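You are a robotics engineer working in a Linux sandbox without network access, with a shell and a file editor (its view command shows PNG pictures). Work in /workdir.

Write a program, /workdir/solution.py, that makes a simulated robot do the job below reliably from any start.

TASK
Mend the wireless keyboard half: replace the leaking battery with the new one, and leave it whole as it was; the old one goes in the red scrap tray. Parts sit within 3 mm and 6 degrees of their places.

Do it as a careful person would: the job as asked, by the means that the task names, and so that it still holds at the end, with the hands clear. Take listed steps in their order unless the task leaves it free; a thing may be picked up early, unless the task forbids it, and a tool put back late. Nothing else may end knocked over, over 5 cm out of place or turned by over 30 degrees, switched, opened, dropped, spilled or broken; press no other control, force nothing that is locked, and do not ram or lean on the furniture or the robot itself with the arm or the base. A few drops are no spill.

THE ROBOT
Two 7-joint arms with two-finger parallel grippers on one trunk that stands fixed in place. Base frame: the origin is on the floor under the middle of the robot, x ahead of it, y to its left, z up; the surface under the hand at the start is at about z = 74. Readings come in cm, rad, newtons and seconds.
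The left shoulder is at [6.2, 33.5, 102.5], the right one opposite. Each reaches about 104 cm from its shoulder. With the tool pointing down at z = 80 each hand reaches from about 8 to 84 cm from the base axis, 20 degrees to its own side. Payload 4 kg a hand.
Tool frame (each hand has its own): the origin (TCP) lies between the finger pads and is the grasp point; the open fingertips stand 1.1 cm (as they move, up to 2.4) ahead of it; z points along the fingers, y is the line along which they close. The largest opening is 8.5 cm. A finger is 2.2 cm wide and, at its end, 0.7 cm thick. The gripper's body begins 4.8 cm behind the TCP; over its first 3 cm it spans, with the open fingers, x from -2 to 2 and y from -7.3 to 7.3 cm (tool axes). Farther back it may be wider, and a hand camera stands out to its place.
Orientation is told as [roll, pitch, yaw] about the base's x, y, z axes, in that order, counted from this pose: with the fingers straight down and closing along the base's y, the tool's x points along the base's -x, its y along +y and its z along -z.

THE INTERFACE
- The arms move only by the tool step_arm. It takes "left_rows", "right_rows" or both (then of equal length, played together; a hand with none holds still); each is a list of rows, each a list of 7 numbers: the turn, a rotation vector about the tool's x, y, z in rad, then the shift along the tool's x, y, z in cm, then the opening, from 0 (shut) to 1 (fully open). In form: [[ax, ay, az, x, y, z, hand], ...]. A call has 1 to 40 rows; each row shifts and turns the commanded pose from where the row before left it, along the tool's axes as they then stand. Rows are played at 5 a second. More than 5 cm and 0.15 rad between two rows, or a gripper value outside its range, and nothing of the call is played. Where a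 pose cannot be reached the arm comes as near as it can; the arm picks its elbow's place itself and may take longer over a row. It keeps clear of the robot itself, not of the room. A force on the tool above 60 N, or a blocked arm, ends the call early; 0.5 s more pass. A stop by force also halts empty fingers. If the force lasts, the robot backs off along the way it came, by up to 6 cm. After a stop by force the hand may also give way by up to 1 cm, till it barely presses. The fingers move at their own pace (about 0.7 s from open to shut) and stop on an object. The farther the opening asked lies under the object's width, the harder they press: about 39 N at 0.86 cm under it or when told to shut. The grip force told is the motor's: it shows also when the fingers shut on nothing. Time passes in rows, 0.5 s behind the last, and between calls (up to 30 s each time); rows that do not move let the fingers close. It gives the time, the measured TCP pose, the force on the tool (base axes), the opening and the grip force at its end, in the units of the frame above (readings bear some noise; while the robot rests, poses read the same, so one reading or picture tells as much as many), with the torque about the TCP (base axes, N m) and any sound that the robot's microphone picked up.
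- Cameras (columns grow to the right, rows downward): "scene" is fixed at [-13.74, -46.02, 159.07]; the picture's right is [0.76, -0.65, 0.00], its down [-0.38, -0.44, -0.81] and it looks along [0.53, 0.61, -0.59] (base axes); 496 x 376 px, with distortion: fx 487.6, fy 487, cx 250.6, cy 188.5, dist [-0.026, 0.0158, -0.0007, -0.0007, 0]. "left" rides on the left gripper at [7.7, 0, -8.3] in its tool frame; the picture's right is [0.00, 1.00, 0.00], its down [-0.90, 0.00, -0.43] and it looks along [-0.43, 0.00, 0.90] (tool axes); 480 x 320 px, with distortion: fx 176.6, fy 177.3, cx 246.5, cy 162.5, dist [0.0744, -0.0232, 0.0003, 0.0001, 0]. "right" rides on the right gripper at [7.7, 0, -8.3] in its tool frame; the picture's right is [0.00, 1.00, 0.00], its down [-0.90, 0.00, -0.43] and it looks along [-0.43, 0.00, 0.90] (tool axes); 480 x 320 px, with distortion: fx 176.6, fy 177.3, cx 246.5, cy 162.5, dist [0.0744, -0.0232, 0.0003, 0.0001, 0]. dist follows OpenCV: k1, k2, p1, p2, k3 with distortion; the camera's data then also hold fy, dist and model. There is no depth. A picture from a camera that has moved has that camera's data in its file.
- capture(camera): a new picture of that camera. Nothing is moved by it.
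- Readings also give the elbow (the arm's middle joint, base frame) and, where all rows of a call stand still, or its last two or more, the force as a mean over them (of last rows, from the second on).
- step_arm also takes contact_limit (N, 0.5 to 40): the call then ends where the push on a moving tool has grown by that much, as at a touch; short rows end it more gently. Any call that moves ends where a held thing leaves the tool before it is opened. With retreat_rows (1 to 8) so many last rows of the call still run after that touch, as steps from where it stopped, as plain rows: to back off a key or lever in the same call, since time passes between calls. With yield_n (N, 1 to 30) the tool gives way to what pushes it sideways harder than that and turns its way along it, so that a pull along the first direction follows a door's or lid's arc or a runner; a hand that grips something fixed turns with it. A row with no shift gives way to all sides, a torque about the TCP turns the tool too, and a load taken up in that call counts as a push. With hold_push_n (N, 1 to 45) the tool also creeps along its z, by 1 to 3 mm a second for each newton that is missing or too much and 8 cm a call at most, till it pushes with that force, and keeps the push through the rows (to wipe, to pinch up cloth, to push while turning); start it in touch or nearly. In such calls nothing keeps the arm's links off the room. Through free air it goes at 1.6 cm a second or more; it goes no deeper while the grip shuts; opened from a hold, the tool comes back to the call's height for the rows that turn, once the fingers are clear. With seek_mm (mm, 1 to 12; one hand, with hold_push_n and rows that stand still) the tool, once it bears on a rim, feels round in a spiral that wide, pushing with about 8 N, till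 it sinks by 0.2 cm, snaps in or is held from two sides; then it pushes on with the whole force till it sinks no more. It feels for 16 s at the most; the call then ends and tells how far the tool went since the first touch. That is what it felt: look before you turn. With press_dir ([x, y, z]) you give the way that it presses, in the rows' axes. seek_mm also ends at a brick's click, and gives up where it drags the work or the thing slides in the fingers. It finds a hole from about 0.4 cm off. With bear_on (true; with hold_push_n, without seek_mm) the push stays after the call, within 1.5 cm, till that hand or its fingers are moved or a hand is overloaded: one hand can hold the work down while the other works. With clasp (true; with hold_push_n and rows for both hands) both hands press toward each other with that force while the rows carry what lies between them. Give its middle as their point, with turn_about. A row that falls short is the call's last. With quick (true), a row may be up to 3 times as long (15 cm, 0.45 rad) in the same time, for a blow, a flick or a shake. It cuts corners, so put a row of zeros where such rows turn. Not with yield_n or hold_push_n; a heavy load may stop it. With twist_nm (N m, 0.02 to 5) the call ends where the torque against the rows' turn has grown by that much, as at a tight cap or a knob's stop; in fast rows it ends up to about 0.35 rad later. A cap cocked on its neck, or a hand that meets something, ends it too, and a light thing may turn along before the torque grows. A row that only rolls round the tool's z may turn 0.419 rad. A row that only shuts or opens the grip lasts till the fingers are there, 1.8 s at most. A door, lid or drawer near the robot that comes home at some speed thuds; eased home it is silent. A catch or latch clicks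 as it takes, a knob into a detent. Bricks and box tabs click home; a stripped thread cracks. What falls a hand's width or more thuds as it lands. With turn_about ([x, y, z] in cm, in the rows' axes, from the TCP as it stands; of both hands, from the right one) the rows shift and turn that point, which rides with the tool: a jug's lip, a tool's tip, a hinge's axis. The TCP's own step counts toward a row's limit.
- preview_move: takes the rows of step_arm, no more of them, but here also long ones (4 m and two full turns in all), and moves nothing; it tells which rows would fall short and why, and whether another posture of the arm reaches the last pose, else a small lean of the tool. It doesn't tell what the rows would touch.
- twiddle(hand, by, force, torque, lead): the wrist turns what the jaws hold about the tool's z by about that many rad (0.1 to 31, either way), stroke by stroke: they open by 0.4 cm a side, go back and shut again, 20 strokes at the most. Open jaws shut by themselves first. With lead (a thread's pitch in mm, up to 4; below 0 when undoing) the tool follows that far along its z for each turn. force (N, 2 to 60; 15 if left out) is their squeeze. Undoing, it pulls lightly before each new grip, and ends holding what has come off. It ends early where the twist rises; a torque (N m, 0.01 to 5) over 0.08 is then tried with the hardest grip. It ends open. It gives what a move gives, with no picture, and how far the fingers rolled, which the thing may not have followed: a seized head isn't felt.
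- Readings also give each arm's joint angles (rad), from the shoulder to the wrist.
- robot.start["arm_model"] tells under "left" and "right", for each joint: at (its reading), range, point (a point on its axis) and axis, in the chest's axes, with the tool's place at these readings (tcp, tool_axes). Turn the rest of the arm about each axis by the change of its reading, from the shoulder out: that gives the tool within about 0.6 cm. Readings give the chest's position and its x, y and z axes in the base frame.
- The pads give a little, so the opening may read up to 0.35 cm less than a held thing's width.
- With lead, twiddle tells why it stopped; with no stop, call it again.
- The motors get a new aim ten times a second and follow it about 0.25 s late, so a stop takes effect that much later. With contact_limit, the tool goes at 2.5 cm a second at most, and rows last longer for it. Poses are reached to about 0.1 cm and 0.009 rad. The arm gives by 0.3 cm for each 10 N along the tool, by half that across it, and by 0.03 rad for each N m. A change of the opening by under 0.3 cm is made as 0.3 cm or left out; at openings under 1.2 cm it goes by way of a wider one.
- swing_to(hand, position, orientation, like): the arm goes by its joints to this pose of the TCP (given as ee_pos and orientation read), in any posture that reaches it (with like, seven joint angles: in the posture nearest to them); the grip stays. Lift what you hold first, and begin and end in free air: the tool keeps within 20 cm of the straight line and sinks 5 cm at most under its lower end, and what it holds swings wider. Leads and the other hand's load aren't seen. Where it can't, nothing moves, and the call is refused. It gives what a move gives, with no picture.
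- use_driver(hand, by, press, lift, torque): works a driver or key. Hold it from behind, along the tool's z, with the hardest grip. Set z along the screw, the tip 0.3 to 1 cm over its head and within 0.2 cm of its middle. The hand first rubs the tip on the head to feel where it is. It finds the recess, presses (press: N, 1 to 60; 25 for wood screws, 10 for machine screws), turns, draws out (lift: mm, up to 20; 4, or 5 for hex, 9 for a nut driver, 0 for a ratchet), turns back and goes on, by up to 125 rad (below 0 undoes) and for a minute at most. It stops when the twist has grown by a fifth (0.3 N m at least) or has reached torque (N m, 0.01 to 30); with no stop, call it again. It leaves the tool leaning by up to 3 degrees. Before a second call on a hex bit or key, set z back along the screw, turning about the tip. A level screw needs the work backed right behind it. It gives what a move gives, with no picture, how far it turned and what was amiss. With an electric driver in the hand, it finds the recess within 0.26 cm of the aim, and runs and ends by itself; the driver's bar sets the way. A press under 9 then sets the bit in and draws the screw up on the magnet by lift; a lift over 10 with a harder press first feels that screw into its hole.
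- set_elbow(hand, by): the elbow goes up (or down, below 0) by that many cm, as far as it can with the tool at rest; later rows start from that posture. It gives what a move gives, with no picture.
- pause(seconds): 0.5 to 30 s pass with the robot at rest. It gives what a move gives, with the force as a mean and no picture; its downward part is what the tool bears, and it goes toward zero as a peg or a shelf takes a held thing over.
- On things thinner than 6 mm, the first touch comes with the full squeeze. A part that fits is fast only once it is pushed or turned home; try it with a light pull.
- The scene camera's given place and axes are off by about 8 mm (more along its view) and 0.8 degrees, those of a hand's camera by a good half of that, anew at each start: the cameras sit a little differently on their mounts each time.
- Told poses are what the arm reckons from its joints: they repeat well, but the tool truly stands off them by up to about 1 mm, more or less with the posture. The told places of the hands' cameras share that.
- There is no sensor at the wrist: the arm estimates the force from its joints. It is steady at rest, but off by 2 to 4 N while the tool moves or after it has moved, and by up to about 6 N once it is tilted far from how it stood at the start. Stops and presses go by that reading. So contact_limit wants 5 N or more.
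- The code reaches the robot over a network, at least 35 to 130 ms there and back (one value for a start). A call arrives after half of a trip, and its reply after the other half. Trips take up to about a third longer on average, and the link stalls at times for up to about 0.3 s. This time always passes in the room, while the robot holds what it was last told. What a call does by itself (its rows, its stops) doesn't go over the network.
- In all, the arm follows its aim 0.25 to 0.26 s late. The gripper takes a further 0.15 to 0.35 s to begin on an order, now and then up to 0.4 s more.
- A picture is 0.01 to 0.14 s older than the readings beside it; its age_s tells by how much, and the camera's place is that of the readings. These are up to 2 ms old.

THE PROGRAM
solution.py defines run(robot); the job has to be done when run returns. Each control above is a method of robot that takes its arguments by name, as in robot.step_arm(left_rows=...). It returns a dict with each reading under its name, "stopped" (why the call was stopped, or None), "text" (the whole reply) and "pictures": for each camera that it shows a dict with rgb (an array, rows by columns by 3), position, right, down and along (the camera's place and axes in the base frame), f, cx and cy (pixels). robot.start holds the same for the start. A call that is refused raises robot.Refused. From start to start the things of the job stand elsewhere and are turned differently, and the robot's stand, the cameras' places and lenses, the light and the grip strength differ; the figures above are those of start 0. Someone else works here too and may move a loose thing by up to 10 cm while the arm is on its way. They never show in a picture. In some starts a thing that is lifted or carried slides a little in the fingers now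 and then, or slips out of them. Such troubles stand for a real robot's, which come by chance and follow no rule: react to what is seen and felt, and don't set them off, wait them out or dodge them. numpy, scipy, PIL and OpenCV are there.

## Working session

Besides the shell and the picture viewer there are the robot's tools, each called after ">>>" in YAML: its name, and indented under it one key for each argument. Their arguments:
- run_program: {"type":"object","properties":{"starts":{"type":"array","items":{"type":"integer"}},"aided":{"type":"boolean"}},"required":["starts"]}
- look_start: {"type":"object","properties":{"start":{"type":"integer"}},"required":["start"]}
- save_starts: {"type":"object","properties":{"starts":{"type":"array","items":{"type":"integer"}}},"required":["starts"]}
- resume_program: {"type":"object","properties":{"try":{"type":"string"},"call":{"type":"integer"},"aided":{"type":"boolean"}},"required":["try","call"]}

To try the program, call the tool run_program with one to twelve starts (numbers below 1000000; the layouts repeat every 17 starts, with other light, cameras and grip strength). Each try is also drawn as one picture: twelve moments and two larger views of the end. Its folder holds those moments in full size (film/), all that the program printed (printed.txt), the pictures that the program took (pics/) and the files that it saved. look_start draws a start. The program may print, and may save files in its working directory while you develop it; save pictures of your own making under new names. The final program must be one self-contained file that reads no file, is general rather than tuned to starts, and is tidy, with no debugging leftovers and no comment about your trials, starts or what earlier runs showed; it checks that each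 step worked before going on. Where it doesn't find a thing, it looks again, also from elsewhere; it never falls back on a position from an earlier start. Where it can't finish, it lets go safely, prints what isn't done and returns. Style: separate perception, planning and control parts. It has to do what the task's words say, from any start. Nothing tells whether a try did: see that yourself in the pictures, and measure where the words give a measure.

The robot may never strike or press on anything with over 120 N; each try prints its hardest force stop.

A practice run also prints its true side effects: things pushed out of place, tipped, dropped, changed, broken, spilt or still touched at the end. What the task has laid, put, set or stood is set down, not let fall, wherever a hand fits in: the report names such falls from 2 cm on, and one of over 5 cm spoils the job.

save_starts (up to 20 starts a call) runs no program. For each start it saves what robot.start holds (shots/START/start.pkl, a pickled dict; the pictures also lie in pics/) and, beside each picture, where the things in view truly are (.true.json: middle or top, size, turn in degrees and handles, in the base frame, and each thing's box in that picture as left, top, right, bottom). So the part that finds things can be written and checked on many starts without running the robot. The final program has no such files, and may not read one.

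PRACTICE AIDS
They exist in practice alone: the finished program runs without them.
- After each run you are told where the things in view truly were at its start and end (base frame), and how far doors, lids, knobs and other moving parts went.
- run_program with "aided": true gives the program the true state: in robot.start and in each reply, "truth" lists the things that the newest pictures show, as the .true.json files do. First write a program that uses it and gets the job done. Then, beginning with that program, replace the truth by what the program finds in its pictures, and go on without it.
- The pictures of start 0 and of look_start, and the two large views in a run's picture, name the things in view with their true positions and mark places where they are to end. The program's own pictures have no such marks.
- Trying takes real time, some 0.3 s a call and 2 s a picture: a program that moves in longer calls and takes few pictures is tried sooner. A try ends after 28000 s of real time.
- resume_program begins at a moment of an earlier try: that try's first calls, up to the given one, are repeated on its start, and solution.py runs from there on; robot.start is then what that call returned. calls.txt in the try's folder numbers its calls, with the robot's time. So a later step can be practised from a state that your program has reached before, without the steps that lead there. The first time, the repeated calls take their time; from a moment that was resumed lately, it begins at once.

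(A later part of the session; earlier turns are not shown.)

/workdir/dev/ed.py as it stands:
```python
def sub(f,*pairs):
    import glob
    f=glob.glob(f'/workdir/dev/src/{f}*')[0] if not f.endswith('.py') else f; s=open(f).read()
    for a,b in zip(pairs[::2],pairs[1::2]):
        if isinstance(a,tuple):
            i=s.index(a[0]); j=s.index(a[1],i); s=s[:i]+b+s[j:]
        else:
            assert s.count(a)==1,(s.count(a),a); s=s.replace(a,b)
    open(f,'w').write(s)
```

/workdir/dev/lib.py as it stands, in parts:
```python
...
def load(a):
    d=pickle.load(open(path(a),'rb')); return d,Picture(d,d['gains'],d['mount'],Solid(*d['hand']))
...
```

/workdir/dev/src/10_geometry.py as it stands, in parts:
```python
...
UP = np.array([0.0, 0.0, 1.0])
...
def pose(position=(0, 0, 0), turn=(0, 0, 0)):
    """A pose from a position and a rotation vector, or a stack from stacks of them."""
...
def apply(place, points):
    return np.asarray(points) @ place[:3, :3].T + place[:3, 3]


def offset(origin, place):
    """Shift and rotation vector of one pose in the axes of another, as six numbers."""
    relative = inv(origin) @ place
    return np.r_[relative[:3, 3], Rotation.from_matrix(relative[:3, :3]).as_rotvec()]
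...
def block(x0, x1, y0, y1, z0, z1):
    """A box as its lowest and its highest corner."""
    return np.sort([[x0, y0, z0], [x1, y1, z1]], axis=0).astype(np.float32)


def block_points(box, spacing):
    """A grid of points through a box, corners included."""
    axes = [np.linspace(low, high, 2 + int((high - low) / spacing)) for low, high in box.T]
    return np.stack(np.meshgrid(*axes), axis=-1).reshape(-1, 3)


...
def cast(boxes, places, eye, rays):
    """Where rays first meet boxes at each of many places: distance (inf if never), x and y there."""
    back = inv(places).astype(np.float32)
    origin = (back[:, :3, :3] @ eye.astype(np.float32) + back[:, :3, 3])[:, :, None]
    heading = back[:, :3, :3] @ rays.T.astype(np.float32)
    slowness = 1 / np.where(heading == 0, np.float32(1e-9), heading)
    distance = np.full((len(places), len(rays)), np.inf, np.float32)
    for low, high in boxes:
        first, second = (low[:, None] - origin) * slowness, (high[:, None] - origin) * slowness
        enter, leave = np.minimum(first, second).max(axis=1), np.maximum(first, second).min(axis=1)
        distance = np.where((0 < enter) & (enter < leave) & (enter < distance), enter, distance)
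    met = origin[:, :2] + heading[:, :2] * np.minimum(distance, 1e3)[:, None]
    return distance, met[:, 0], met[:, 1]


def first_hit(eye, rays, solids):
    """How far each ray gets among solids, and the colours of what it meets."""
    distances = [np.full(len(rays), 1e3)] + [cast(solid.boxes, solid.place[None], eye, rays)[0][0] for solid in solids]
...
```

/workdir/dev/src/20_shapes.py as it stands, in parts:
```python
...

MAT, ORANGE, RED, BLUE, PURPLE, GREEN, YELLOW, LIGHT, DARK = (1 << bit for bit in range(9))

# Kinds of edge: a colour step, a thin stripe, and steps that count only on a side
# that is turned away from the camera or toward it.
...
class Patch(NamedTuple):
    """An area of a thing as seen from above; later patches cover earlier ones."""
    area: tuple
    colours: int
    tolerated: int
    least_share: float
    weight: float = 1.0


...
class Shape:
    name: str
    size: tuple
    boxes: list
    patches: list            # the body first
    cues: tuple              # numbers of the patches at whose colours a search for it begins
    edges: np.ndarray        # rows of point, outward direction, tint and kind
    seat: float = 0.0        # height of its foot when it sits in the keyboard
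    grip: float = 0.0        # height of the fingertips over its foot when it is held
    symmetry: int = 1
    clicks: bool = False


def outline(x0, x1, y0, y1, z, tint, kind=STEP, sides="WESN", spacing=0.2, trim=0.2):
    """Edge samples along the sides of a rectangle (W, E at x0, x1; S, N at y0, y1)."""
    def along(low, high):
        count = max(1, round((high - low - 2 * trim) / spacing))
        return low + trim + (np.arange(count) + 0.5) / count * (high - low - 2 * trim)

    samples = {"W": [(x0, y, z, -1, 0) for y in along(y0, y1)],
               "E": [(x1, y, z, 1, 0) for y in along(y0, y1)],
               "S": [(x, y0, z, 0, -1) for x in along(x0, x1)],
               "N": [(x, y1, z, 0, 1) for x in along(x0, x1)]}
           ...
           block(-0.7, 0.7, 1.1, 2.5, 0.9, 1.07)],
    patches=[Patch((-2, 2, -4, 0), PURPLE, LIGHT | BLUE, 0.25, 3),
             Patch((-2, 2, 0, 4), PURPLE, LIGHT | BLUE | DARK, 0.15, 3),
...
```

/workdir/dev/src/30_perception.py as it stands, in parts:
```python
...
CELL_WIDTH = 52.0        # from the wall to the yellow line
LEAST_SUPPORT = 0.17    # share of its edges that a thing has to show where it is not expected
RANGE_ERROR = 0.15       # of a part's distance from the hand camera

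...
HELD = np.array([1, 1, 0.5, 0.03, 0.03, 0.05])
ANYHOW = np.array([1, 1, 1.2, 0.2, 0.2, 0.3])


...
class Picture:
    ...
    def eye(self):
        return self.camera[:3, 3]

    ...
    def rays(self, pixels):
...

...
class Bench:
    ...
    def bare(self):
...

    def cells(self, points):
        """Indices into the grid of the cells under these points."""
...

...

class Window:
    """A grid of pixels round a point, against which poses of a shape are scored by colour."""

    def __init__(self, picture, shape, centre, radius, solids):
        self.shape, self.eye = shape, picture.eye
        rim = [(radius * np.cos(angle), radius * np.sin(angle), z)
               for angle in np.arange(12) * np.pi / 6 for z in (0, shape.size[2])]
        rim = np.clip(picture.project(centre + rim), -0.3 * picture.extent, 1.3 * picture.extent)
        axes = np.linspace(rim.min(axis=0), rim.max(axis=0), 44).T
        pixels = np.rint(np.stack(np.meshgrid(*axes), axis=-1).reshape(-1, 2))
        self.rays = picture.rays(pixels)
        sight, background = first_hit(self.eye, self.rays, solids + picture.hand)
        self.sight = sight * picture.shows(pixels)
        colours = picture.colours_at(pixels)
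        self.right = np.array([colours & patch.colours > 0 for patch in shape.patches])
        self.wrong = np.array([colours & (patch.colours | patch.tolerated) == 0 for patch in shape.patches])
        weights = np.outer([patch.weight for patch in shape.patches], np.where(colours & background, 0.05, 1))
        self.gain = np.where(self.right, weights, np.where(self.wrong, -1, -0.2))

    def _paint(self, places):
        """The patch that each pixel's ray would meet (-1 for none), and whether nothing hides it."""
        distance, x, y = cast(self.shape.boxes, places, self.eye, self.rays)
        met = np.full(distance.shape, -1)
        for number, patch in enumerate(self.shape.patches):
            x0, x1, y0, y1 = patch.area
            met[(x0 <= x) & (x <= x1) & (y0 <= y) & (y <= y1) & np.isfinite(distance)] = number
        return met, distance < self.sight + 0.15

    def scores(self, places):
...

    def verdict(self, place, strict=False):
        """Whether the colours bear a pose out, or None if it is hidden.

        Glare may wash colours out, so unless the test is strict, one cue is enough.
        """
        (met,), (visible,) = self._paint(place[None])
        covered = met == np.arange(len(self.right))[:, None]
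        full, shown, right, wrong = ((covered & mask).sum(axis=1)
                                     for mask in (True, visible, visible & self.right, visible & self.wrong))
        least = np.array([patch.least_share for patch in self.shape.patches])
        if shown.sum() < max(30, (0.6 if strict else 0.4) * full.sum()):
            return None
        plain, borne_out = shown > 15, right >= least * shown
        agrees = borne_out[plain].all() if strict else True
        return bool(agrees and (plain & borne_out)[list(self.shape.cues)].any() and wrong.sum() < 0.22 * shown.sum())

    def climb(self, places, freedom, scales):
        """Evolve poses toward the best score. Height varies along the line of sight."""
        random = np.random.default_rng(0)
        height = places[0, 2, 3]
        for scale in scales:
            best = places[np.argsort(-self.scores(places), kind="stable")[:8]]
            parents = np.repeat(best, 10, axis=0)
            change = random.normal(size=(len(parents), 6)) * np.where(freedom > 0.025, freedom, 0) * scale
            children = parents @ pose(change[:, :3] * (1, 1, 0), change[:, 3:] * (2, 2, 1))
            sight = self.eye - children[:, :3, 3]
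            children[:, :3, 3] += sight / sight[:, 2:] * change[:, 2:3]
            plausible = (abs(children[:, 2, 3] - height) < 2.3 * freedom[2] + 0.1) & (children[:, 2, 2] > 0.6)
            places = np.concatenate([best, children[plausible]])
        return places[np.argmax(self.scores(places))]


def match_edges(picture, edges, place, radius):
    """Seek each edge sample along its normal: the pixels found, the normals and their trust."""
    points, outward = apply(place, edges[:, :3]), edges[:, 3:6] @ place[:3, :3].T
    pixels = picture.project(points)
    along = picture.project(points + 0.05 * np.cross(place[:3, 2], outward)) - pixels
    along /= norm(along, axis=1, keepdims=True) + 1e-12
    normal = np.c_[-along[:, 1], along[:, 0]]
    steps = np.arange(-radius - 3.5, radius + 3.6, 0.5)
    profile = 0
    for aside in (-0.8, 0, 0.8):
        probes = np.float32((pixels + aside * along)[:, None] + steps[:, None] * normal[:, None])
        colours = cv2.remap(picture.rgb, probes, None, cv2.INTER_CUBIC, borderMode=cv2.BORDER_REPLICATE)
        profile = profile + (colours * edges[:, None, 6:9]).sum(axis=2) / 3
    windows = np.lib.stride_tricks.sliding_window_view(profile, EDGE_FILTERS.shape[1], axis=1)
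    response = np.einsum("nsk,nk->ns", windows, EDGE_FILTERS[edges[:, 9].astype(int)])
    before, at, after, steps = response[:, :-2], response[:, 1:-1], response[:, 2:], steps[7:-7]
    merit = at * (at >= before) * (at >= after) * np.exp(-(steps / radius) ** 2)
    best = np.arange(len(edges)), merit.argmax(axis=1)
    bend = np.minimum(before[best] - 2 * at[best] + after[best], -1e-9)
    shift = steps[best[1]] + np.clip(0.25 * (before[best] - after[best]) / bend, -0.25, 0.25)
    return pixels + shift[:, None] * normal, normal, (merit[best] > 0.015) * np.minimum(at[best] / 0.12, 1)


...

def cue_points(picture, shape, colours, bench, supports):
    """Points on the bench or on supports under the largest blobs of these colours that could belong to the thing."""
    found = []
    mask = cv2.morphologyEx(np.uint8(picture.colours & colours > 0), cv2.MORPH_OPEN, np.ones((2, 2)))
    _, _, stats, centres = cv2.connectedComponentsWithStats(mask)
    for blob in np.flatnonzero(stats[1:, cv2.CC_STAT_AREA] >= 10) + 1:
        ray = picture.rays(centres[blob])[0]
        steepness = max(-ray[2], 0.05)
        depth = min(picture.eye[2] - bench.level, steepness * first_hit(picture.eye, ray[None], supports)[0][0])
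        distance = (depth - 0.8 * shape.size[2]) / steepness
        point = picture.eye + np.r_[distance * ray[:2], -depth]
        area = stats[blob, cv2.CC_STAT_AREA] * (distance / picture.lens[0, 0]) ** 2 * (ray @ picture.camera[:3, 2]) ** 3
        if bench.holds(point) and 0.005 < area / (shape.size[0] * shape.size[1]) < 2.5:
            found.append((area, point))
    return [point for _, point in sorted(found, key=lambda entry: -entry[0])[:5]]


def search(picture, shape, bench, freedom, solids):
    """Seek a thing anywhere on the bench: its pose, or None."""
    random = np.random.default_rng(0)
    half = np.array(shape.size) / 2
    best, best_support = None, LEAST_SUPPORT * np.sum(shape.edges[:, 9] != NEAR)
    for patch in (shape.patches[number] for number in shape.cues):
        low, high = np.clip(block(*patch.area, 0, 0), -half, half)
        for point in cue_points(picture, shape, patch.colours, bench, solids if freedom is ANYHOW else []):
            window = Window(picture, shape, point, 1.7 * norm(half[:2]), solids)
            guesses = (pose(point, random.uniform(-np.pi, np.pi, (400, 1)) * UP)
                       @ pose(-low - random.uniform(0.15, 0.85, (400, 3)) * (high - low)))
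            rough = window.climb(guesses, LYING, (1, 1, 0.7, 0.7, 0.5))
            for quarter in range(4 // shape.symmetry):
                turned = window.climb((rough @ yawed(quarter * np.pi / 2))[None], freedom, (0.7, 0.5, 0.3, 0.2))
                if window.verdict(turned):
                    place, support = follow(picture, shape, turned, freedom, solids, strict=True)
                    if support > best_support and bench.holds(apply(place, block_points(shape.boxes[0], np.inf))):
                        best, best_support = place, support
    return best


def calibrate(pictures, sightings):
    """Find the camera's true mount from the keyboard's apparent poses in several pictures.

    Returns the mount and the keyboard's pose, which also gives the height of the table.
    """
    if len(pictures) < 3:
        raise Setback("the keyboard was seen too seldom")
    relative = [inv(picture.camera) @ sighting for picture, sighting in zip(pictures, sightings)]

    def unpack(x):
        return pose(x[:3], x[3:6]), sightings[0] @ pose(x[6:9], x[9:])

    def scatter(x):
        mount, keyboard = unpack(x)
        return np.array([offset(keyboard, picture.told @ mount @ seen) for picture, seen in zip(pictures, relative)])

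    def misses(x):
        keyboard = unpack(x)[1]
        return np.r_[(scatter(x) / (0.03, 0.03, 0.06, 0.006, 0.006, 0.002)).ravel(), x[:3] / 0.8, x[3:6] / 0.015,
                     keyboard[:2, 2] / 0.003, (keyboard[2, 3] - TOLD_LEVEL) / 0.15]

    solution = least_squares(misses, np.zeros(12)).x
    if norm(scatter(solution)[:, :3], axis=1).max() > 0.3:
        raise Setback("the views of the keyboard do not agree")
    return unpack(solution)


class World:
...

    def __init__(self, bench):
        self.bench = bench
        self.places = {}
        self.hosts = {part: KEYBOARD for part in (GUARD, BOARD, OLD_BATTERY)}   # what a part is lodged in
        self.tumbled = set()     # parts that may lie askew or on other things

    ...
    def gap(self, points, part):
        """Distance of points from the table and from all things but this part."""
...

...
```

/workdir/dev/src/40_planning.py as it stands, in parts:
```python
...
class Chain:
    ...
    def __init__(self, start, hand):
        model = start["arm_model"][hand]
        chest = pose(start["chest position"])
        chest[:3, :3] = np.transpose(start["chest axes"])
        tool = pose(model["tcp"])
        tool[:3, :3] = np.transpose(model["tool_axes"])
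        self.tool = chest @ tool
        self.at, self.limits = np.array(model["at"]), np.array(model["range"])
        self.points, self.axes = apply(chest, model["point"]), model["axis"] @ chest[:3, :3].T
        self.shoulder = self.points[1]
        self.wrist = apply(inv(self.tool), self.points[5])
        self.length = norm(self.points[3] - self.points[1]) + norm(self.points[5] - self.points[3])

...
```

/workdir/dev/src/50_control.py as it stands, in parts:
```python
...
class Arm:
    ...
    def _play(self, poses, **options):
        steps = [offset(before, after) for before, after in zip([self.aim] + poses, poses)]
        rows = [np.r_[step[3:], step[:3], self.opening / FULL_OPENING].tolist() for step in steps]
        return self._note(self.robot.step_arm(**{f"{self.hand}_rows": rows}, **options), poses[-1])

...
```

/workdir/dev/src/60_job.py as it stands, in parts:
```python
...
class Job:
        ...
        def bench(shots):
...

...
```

View /workdir/dev/m.png

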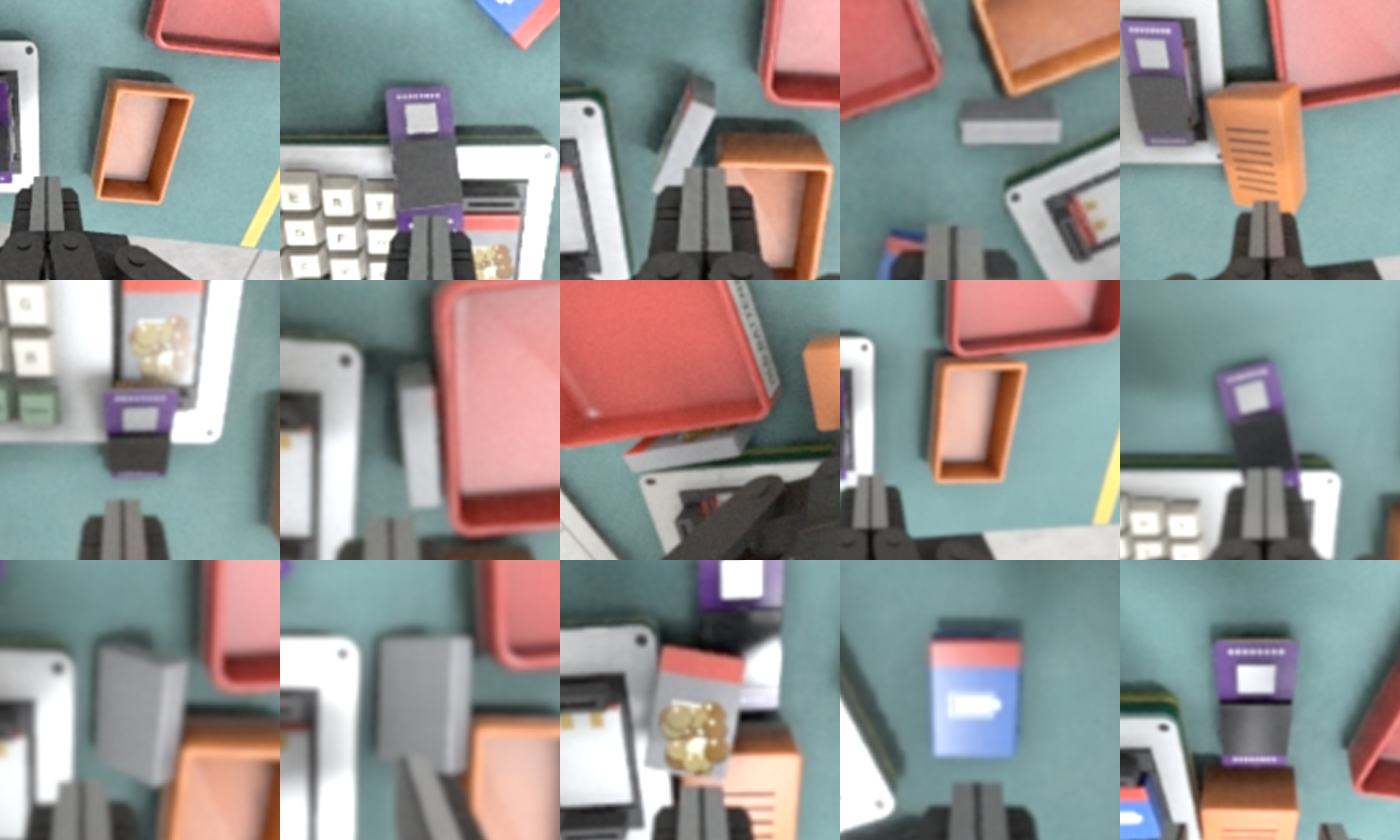

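```bash
cd /workdir/dev; awk '$1>=308 && $1<=345' ../runs/019_start11/log.txt | sed 's/step_arm //; s/  */ /g; s/, / /g; s/F \[[^]]*\] w [0-9.]*//' | cut -c1-190; sed -n '330,340p' ../runs/019_start11/calls.txt | cut -c1-200; grep -B6 -A1 "Dropped" ../runs/016_start15/log.txt | head -9 | cut -c1-200
```

```text
308 434 pick/travel/follow [47.84 -4.15 87.48] 163  q5,7 [-0.86 0.11] 
309 436 set_elbow pick/travel/follow [47.88 -4.11 87.43] 163  q5,7 [-0.45 -0.26] 
310 442 pick/travel/follow [49.47 -15.79 81.86] 146  q5,7 [ 1.93 -2.57] 
311 444 set_elbow pick/travel/follow [49.45 -15.69 81.83] 145  q5,7 [ 2.08 -2.45] 
312 446 bring/pick/set_opening [49.43 -15.7 81.82] 145  q5,7 [ 2.08 -2.45] 
313 446 see old NOT FOUND loose 1.5s
314 449 find/travel/follow [49.66 -12.77 84.76] 120  q5,7 [ 1.83 -1.67] 
315 451 find/travel/follow [49.97 -9.64 87.73] 101  q5,7 [ 1.4 -0.65] 
316 453 find/travel/follow [50.13 -6.51 90.61] 76  q5,7 [1.05 0.33] 
317 454 set_elbow find/travel/follow [50.1 -6.57 90.6] 77  q5,7 [0.82 0.45] 
318 456 find/travel/follow [50.36 -4.0 93.02] 52  q5,7 [0.69 1.11] 
319 457 set_elbow find/travel/follow [50.33 -4.0 93.04] 52  q5,7 [0.51 1.21] 
320 457 see old NOT FOUND loose 2.4s
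321 461 find/travel/follow [48.83 -4.4 93.05] 92  q5,7 [0.38 0.56] 
322 463 find/travel/follow [47.67 -4.69 93.01] 124  q5,7 [0.28 0.05] 
323 464 set_elbow find/travel/follow [47.67 -4.69 93.0] 123  q5,7 [ 0.46 -0.06] 
324 466 find/travel/follow [46.53 -4.97 92.99] 156  q5,7 [ 0.37 -0.59] 
325 467 set_elbow find/travel/follow [46.54 -4.98 92.97] 156  q5,7 [ 0.44 -0.64] 
326 467 see old NOT FOUND loose 2.0s
327 471 find/travel/follow [48.26 2.18 93.03] 109  q5,7 [0.58 0.16] 
328 472 find/travel/follow [49.88 9.21 93.0] 63  q5,7 [0.72 0.97] 
329 474 set_elbow find/travel/follow [49.88 9.22 93.03] 63  q5,7 [0.55 1.09] 
330 474 see old NOT FOUND loose 0.9s
331 476 find/travel/follow [48.57 8.58 93.02] 103  q5,7 [0.41 0.48] 
332 478 find/travel/follow [47.48 8.05 92.99] 135  q5,7 [ 0.31 -0.02] 
333 479 set_elbow find/travel/follow [47.49 8.05 93.0] 135  q5,7 [ 0.48 -0.15] 
334 481 find/travel/follow [46.38 7.61 93.09] 167  q5,7 [ 0.37 -0.64] 
335 482 set_elbow find/travel/follow [46.38 7.6 93.0] 167  q5,7 [ 0.5 -0.75] 
336 482 see old NOT FOUND loose 1.8s
337 486 find/travel/follow [47.82 15.01 93.03] 122  q5,7 [0.63 0.04] 
338 487 set_elbow find/travel/follow [47.82 14.99 93.05] 122  q5,7 [0.57 0.09] 
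339 490 find/travel/follow [48.97 20.7 93.66] 79  q5,7 [0.65 0.89] stopped in row 6 (left hand): the arm was blocked (upper arm on someth ['the left upper arm leant on something up to 64 N' 
339 490 !! Setback stopped in row 6 (left hand): the arm was blocked (upper arm on something outside); the commanded pose is now the measured one
340 490 see old NOT FOUND loose 0.8s
341 492 find/travel/follow [49.71 6.88 93.23] 64  q5,7 [0.72 0.92] ['hardest press of base trunk or arm so far: 62 N' 'stops so far: 1']
342 494 set_elbow find/travel/follow [49.72 6.95 93.31] 64  q5,7 [0.55 1.05] ['hardest press of base trunk or arm so far: 62 N' 'stops so far: 1']
343 495 find/travel/follow [50.36 -3.98 93.03] 52  q5,7 [0.6 1.15] ['hardest press of base trunk or arm so far: 62 N' 'stops so far: 1']
344 496 set_elbow find/travel/follow [50.32 -4.01 93.06] 52  q5,7 [0.52 1.2 ] ['hardest press of base trunk or arm so far: 62 N' 'stops so far: 1']
345 496 see old NOT FOUND loose 1.7s
330 473.9 s capture
331 476.5 s step_arm
332 477.9 s step_arm
333 479.3 s set_elbow
334 480.7 s step_arm
335 481.9 s set_elbow
336 482.0 s capture
337 485.6 s step_arm
338 486.8 s set_elbow
339 489.6 s step_arm
340 489.6 s capture
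 58    89      step_arm bring/pick/move [55.68, 20.82, 78.45] -155 F [0.5, 0.9, 1.6] w 4.29 q5,7 [-0.68 -0.13]  
 59    91      step_arm bring/pick/set_opening [55.71, 20.92, 78.52] -154 F [0.0, 2.5, 2.8] w 3.0 q5,7 [-0.67 -0.14]  
 60    93      step_arm pick/rise/move [55.68, 20.77, 80.78] -154 F [0.4, -0.4, 0.4] w 3.0 q5,7 [-0.64 -0.16]  
 61    93   hold old [ 0.04 -0.05 -0.15 -1.75  0.09 -0.06] err [ 0.28 -0.21 -0.06 -1.75 -0.01  0.38] tilt 0 seat [ 0.17 -0.14  2.11 -1.75  0.04 -0.06] 
 61    93   see board NOT FOUND  0.6s
 62    95      step_arm carry/travel/follow [55.19, 8.85, 80.9] -174 F [-0.4, -1.3, 0.7] w 0.0 q5,7 [-0.58 -0.14] stopped in row 5 (left hand): the held thing left the tool; the comman 
 62    95 !! Dropped a part slipped out of the fingers
 63    96      step_arm note_drop/rise/move [55.2, 8.82, 84.91] -173 F [-1.3, -0.6, 0.3] w 0.0 q5,7 [-0.53 -0.17]  
--
```

```bash
cd /workdir/dev; mkdir -p bak; cp -r src bak/src_018; python3 - <<'E'
from ed import sub
sub('10',
'''    """Where rays first meet boxes at each of many places: distance (inf if never), x and y there."""''',
'''    """Where rays first meet boxes at each of many places.

    Returns the distance (inf if never), x and y there, and whether the ray comes from above.
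    """''',
'return distance, met[:, 0], met[:, 1]','return distance, met[:, 0], met[:, 1], heading[:, 2] < 0',
'''    return np.asarray(points) @ place[:3, :3].T + place[:3, 3]
''','''    return np.asarray(points) @ place[:3, :3].T + place[:3, 3]


def tilt(place):
    return np.arccos(np.clip(place[2, 2], -1, 1))
''')
sub('20',
'''for bit in range(9))
''','''for bit in range(9))
ANY_COLOUR = -1
''',
'''    clicks: bool = False

''','''    clicks: bool = False

    def corners(self, place):
        x, y, z = self.size
        return apply(place, block_points(block(-x / 2, x / 2, -y / 2, y / 2, 0, z), np.inf))

    def turned(self, turn):
        """The change of pose that turns it about its middle."""
        middle = self.size[2] / 2 * UP
        return pose(middle, turn) @ pose(-middle)

''',
'Patch((-2, 2, -4, 0), PURPLE','Patch((-2, 2, -4, 4), PURPLE',
'''    """An area of a thing as seen from above; later patches cover earlier ones."""''',
'''    """An area of a thing as seen from above; later patches cover earlier ones."""''')
sub('30',
'ANYHOW = np.array([1, 1, 1.2, 0.2, 0.2, 0.3])\n','',
'RANGE_ERROR = 0.15 ','TUMBLE_REACH = 11.0      # how far round a point a tumbled part is sought\nRANGE_ERROR = 0.15 ',
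'LEAST_SUPPORT = 0.17    #','LEAST_SUPPORT = 0.17     #',
('class Window:','        self.shape, self.eye'),'''def evolve(score, vary, places, scales):
    """Evolve poses toward the best score; vary changes poses by six random numbers each."""
    random = np.random.default_rng(0)
    for scale in scales:
        best = places[np.argsort(-score(places), kind="stable")[:8]]
        parents = np.repeat(best, 10, axis=0)
        places = np.concatenate([best, vary(parents, scale * random.normal(size=(len(parents), 6)))])
    return places[np.argmax(score(places))]


class Window:
    """A grid of pixels round a point, against which poses of a shape are scored by colour.

    Colours that the solids account for hardly count; given the bench, nor do those beside the bare mat.
    """

    def __init__(self, picture, shape, centre, radius, solids, bench=None):
''',
'''        self.sight = sight * picture''','''        if bench:
            ground = self.eye + self.rays * (self.eye[2] - bench.level) / np.maximum(-self.rays[:, 2:], 0.05)
            background[(background == 0) & ~bench.bare[bench.cells(ground)]] = ANY_COLOUR
        self.sight = sight * picture''',
('        distance, x, y = cast(','        return met, distance <'),'''        distance, x, y, from_above = cast(self.shape.boxes, places, self.eye, self.rays)
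        met = np.isfinite(distance) - 1
        from_above &= np.isfinite(distance)
        for number, patch in enumerate(self.shape.patches[1:], 1):
            x0, x1, y0, y1 = patch.area
            met[(x0 <= x) & (x <= x1) & (y0 <= y) & (y <= y1) & from_above] = number
''',
'''    def verdict(self''','''    def area(self, place):
        met, visible = self._paint(place[None])
        return np.sum(visible & (met >= 0))

    def verdict(self''',
('        random = np.random.default_rng(0)\n        height =','\n\ndef match_edges'),'''        def vary(parents, change):
            change = change * np.where(freedom > 0.025, freedom, 0)
            children = parents @ pose(change[:, :3] * (1, 1, 0), change[:, 3:] * (2, 2, 1))
            sight = self.eye - children[:, :3, 3]
            children[:, :3, 3] += sight / sight[:, 2:] * change[:, 2:3]
            return children[abs(children[:, 2, 3] - places[0, 2, 3]) < 2.3 * freedom[2] + 0.1]

        return evolve(self.scores, vary, places, scales)
''',
('def cue_points','    found = []'),'''def cue_points(picture, shape, colours, bench):
    """Points on the bench under the largest blobs of these colours that could belong to the thing."""
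''',
'''        steepness = max(-ray[2], 0.05)
        depth = min(picture.eye[2] - bench.level, steepness * first_hit(picture.eye, ray[None], supports)[0][0])
        distance = (depth - 0.8 * shape.size[2]) / steepness
''','''        depth = picture.eye[2] - bench.level
        distance = (depth - 0.8 * shape.size[2]) / max(-ray[2], 0.05)
''',
', bench, solids if freedom is ANYHOW else []):',', bench):',
'''def calibrate(''','''def search_tumbled(pictures, part, middle, world):
    """Seek a part that may lie anyhow round a point in pictures from several sides: its pose, or None."""
    random = np.random.default_rng(0)
    solids = world.solids(part)
    body = np.vstack([block_points(box, 2) for box in part.boxes])

    def score(places):
        sunk = -world.gap(np.array([apply(place, body) for place in places]), part).min(axis=1)
        return sum(window.scores(places) for window in windows) / (1 + np.maximum(sunk - 0.1, 0))

    def vary(parents, change):
        return pose(change[:, :3]) @ parents @ part.turned(0.5 * change[:, 3:])

    def best_of(starts, spread, scales):
        spots = random.uniform((-spread, -spread, 0), (spread, spread, 2.5), (starts, 400, 3)) + middle
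        fits = np.array([evolve(score, vary, pose(each) @ part.turned(Rotation.random(400, random).as_rotvec()), scales)
                         for each in spots])
        return fits[np.argmax(score(fits))]

    windows = [Window(picture, part, middle, TUMBLE_REACH + 2, solids, world.bench) for picture in pictures]
    centre = part.corners(best_of(6, TUMBLE_REACH, (1.5, 1, 0.7))).mean(axis=0)
    middle = np.r_[centre[:2], middle[2]]
    windows = [Window(picture, part, centre, norm(part.size) / 2 + 1.2, solids, world.bench) for picture in pictures]
    rough = best_of(5, 0.7, np.geomspace(0.7, 0.1, 9))
    twins = [evolve(score, vary, (rough @ part.turned(turn))[None], np.geomspace(0.25, 0.03, 9))
             for turn in np.pi * np.eye(4, 3)]
    return twins, score(np.array(twins)), [sum(window.area(t) for window in windows) for t in twins]


def calibrate(''')
sub('40',
'''        self.at, self.limits = np.array(model["at"]), np.array(model["range"])
''','''        self.at, self.limits = np.array(model["at"]), np.array(model["range"])
        self.limits[5, 0] = 0    # a wrist that straightens flings the forearm round
''')
E
cat sim.py; python3 - <<'E'
import pickle,numpy as np
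d=pickle.load(open('/workdir/shots/0/start.pkl','rb')); print(np.array(d['arm_model']['left']['range']).round(2).tolist())
E
```

```text
# planning-only simulator: perfect sight, kinematic arm, a mover
exec(open('/workdir/dev/lib.py').read())
from multiprocessing import Pool
import traceback
NM={'wireless keyboard half':KEYBOARD,'new battery':NEW_BATTERY,'red scrap tray':TRAY}
class Mock:
    Refused=KeyError
    def __init__(s,d): s.start=d; s.r=dict(d); s.ch={h:Chain(d,h) for h in('left','right')}; s.room=99; s.lee=9; s.J=None; s.n=0; s.gap=9
    def set(s,h,q,T=None):
        T=s.ch[h].forward(q)[0] if T is None else T; s.r[h+'_joint angles']=q; s.r[h+'_ee_pos']=T[:3,3]; s.r[h+'_orientation']=Rotation.from_matrix((T@FINGERS_DOWN)[:3,:3]).as_euler('xyz'); return s.r
    def step_arm(s,**k):
        h='left' if 'left_rows' in k else 'right'; J=s.J; s.r['text']=''; s.r['stopped']=None; s.n+=1
        if h!=J.arm.hand: return s.r
        q=np.array(s.r[h+'_joint angles']); T=J.arm.aim
        for r in k[h+'_rows']:
            assert norm(r[:3])<.1501 and norm(r[3:6])<5.001,r
            T0=T; T=T@pose(r[3:6],r[:3]); q2=s.ch[h].posture(T,q)
            if q2 is None: s.lee=-9; continue
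            if abs(q2-q).max()>1.2: s.lee=min(s.lee,-5)
            q=q2; s.lee=min(s.lee,s.ch[h].leeway(q)); s.room=min(s.room,hand_room(J.world.bench,T,round(J.arm.width,1)))
            w=r[6]*8.5
            if w==0:
                if not s.held:
                    p=min(PARTS,key=lambda p:norm(apply(s.true[p],(0,0,p.grip))-apply(T,(0,0,2.3)))+9*(p is not J.cur)); s.held=p; s.hold=inv(T)@s.true[p]
                w=s.held.size[int(abs(s.hold[1,1])>.7)]; P=T@s.hold; seat=s.true[KEYBOARD]@pose((5.6,0,s.held.seat))
                inkb=norm((P-seat)[:2,3])<.3; fl=seat[2,3] if inkb else 74.4 if norm((P-s.true[TRAY])[:2,3])<2 else 74
                if P[2,3]<fl-.01 and r[5]>0:
                    T=raised(T,fl-P[2,3]); s.r['stopped']='touch'; s.r['text']='heard snap'*int(inkb)
                s.true[s.held]=T@s.hold
            else: s.held=None
            s.r[h+'_width']=w
            if s.r['stopped']: break
        return s.set(h,q,T)
    def set_elbow(s,**k): return s.r
    def swing_to(s,hand,like,**k): return s.set(hand,np.array(like))
def trial(a):
    st,seed=a; rng=np.random.default_rng([st,seed]); d=pickle.load(open(f'/workdir/shots/{st}/start.pkl','rb')); M=Mock(d); J=M.J=Job(M); M.held=None; M.true={}; other={}; ev=[]
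    for f in glob.glob(f'/workdir/shots/{st}/pics/*true.json'):
        for t in json.load(open(f))['things']:
            if 'centre' in t and t['name'] in NM: M.true[NM[t['name']]]=tp(t)
            elif 'centre' in t and 'leaflet' not in t['name'] and 'controller' not in t['name']: other[t['name']]=t
    if len(M.true)<3: return f'{a} no truth'
    W=J.world; b=W.bench
    for p in W.lodgers(KEYBOARD): M.true[p]=M.true[KEYBOARD]@pose((5.6,0,p.seat))
    b.depth=28.5; L=apply(inv(b.frame),b.grid); m=(L[...,0]>0)&(L[...,0]<b.depth)&(L[...,1]<0)&(L[...,1]>-75)
    for t in other.values(): m&=~(abs(apply(inv(tp(t)),b.grid)[...,:2])<np.array(t['size'][:2])/2+1).all(-1)
    b.seen=m*MAT
    for k in (KEYBOARD,TRAY,NEW_BATTERY): W.record(k,M.true[k])
    mover=[None,NEW_BATTERY,NEW_BATTERY,GUARD,BOARD,NEW_BATTERY,TRAY,KEYBOARD][seed%8]; done=[]
    def sees(shape):
        if shape is mover and shape and not done and (J.host is not None or shape is KEYBOARD):
            done.append(1)
            for i in range(100):
                an=rng.uniform(0,7); P=pose(rng.uniform(5,10)*np.array([np.cos(an),np.sin(an),0]))@M.true[shape]@yawed(rng.uniform(-.4,.4))
                pts=apply(P,block_points(block(-shape.size[0]/2,shape.size[0]/2,-shape.size[1]/2,shape.size[1]/2,0,0),1))
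                if J.planner.free_radius(shape,pts).min()>1.5 or shape is KEYBOARD and apply(inv(b.frame),pts)[:,0].min()>0 and b.room(pts).min()>1 and min(norm(pts-M.true[k][:3,3],axis=1).min() for k in(TRAY,NEW_BATTERY))>6:
                    M.true[shape]=P; ev.append(f'moved {shape.name[:5]} {apply(inv(b.frame),P[:3,3])[:2].round()} r{norm((P[:3,3]-J.arm.chain.shoulder)[:2]):.0f}'); break
            for p in W.lodgers(KEYBOARD): M.true[p]=M.true[KEYBOARD]@pose((5.6,0,p.seat))
        for k,v in M.true.items(): W.record(k,v)
        J.picture=None; return True
    J.sees=sees; W.locate=lambda *a,**k:True
    g0=J.planner.grasp
    def g(p,h):
        r,f=g0(p,h); e=f'{p.name[:14]}:{np.degrees(r.lean):.0f}{"" if r.across else "L"}{"" if f or not h else " staged"}'
        if (r.lean or not r.across or (h and not f)) and e not in ev: ev.append(e)
        return r,f
    J.planner.grasp=g
    t=time.process_time(); res='ok'
    try:
        for q in J.planner.first_swings(): J.arm.swing(q)
        for v in J.planner.calibration_views(): J.travel(v)
        for _,p,h in STEPS: J.cur=p; J.host=h; J.bring(p,h)
    except (Unfinished,Setback) as e: res=f'FAIL {e}'
    except Exception: res='CRASH '+repr(traceback.format_exc()[-160:])
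    return f'{st}.{seed} {res} room {M.room:.1f} lee {M.lee:.2f} n {M.n} {time.process_time()-t:.0f}s {ev}'
if __name__=='__main__':
    cv2.setNumThreads(1)
    for r in Pool(2).imap(trial,[(s,k) for s in eval(sys.argv[1]) for k in eval(sys.argv[2])]): print(r,flush=True)
[[-3.05, 3.05], [-2.2, 2.2], [-3.05, 3.05], [0.03, 2.53], [-3.05, 3.05], [-2.04, 2.04], [-3.05, 3.05]]
```

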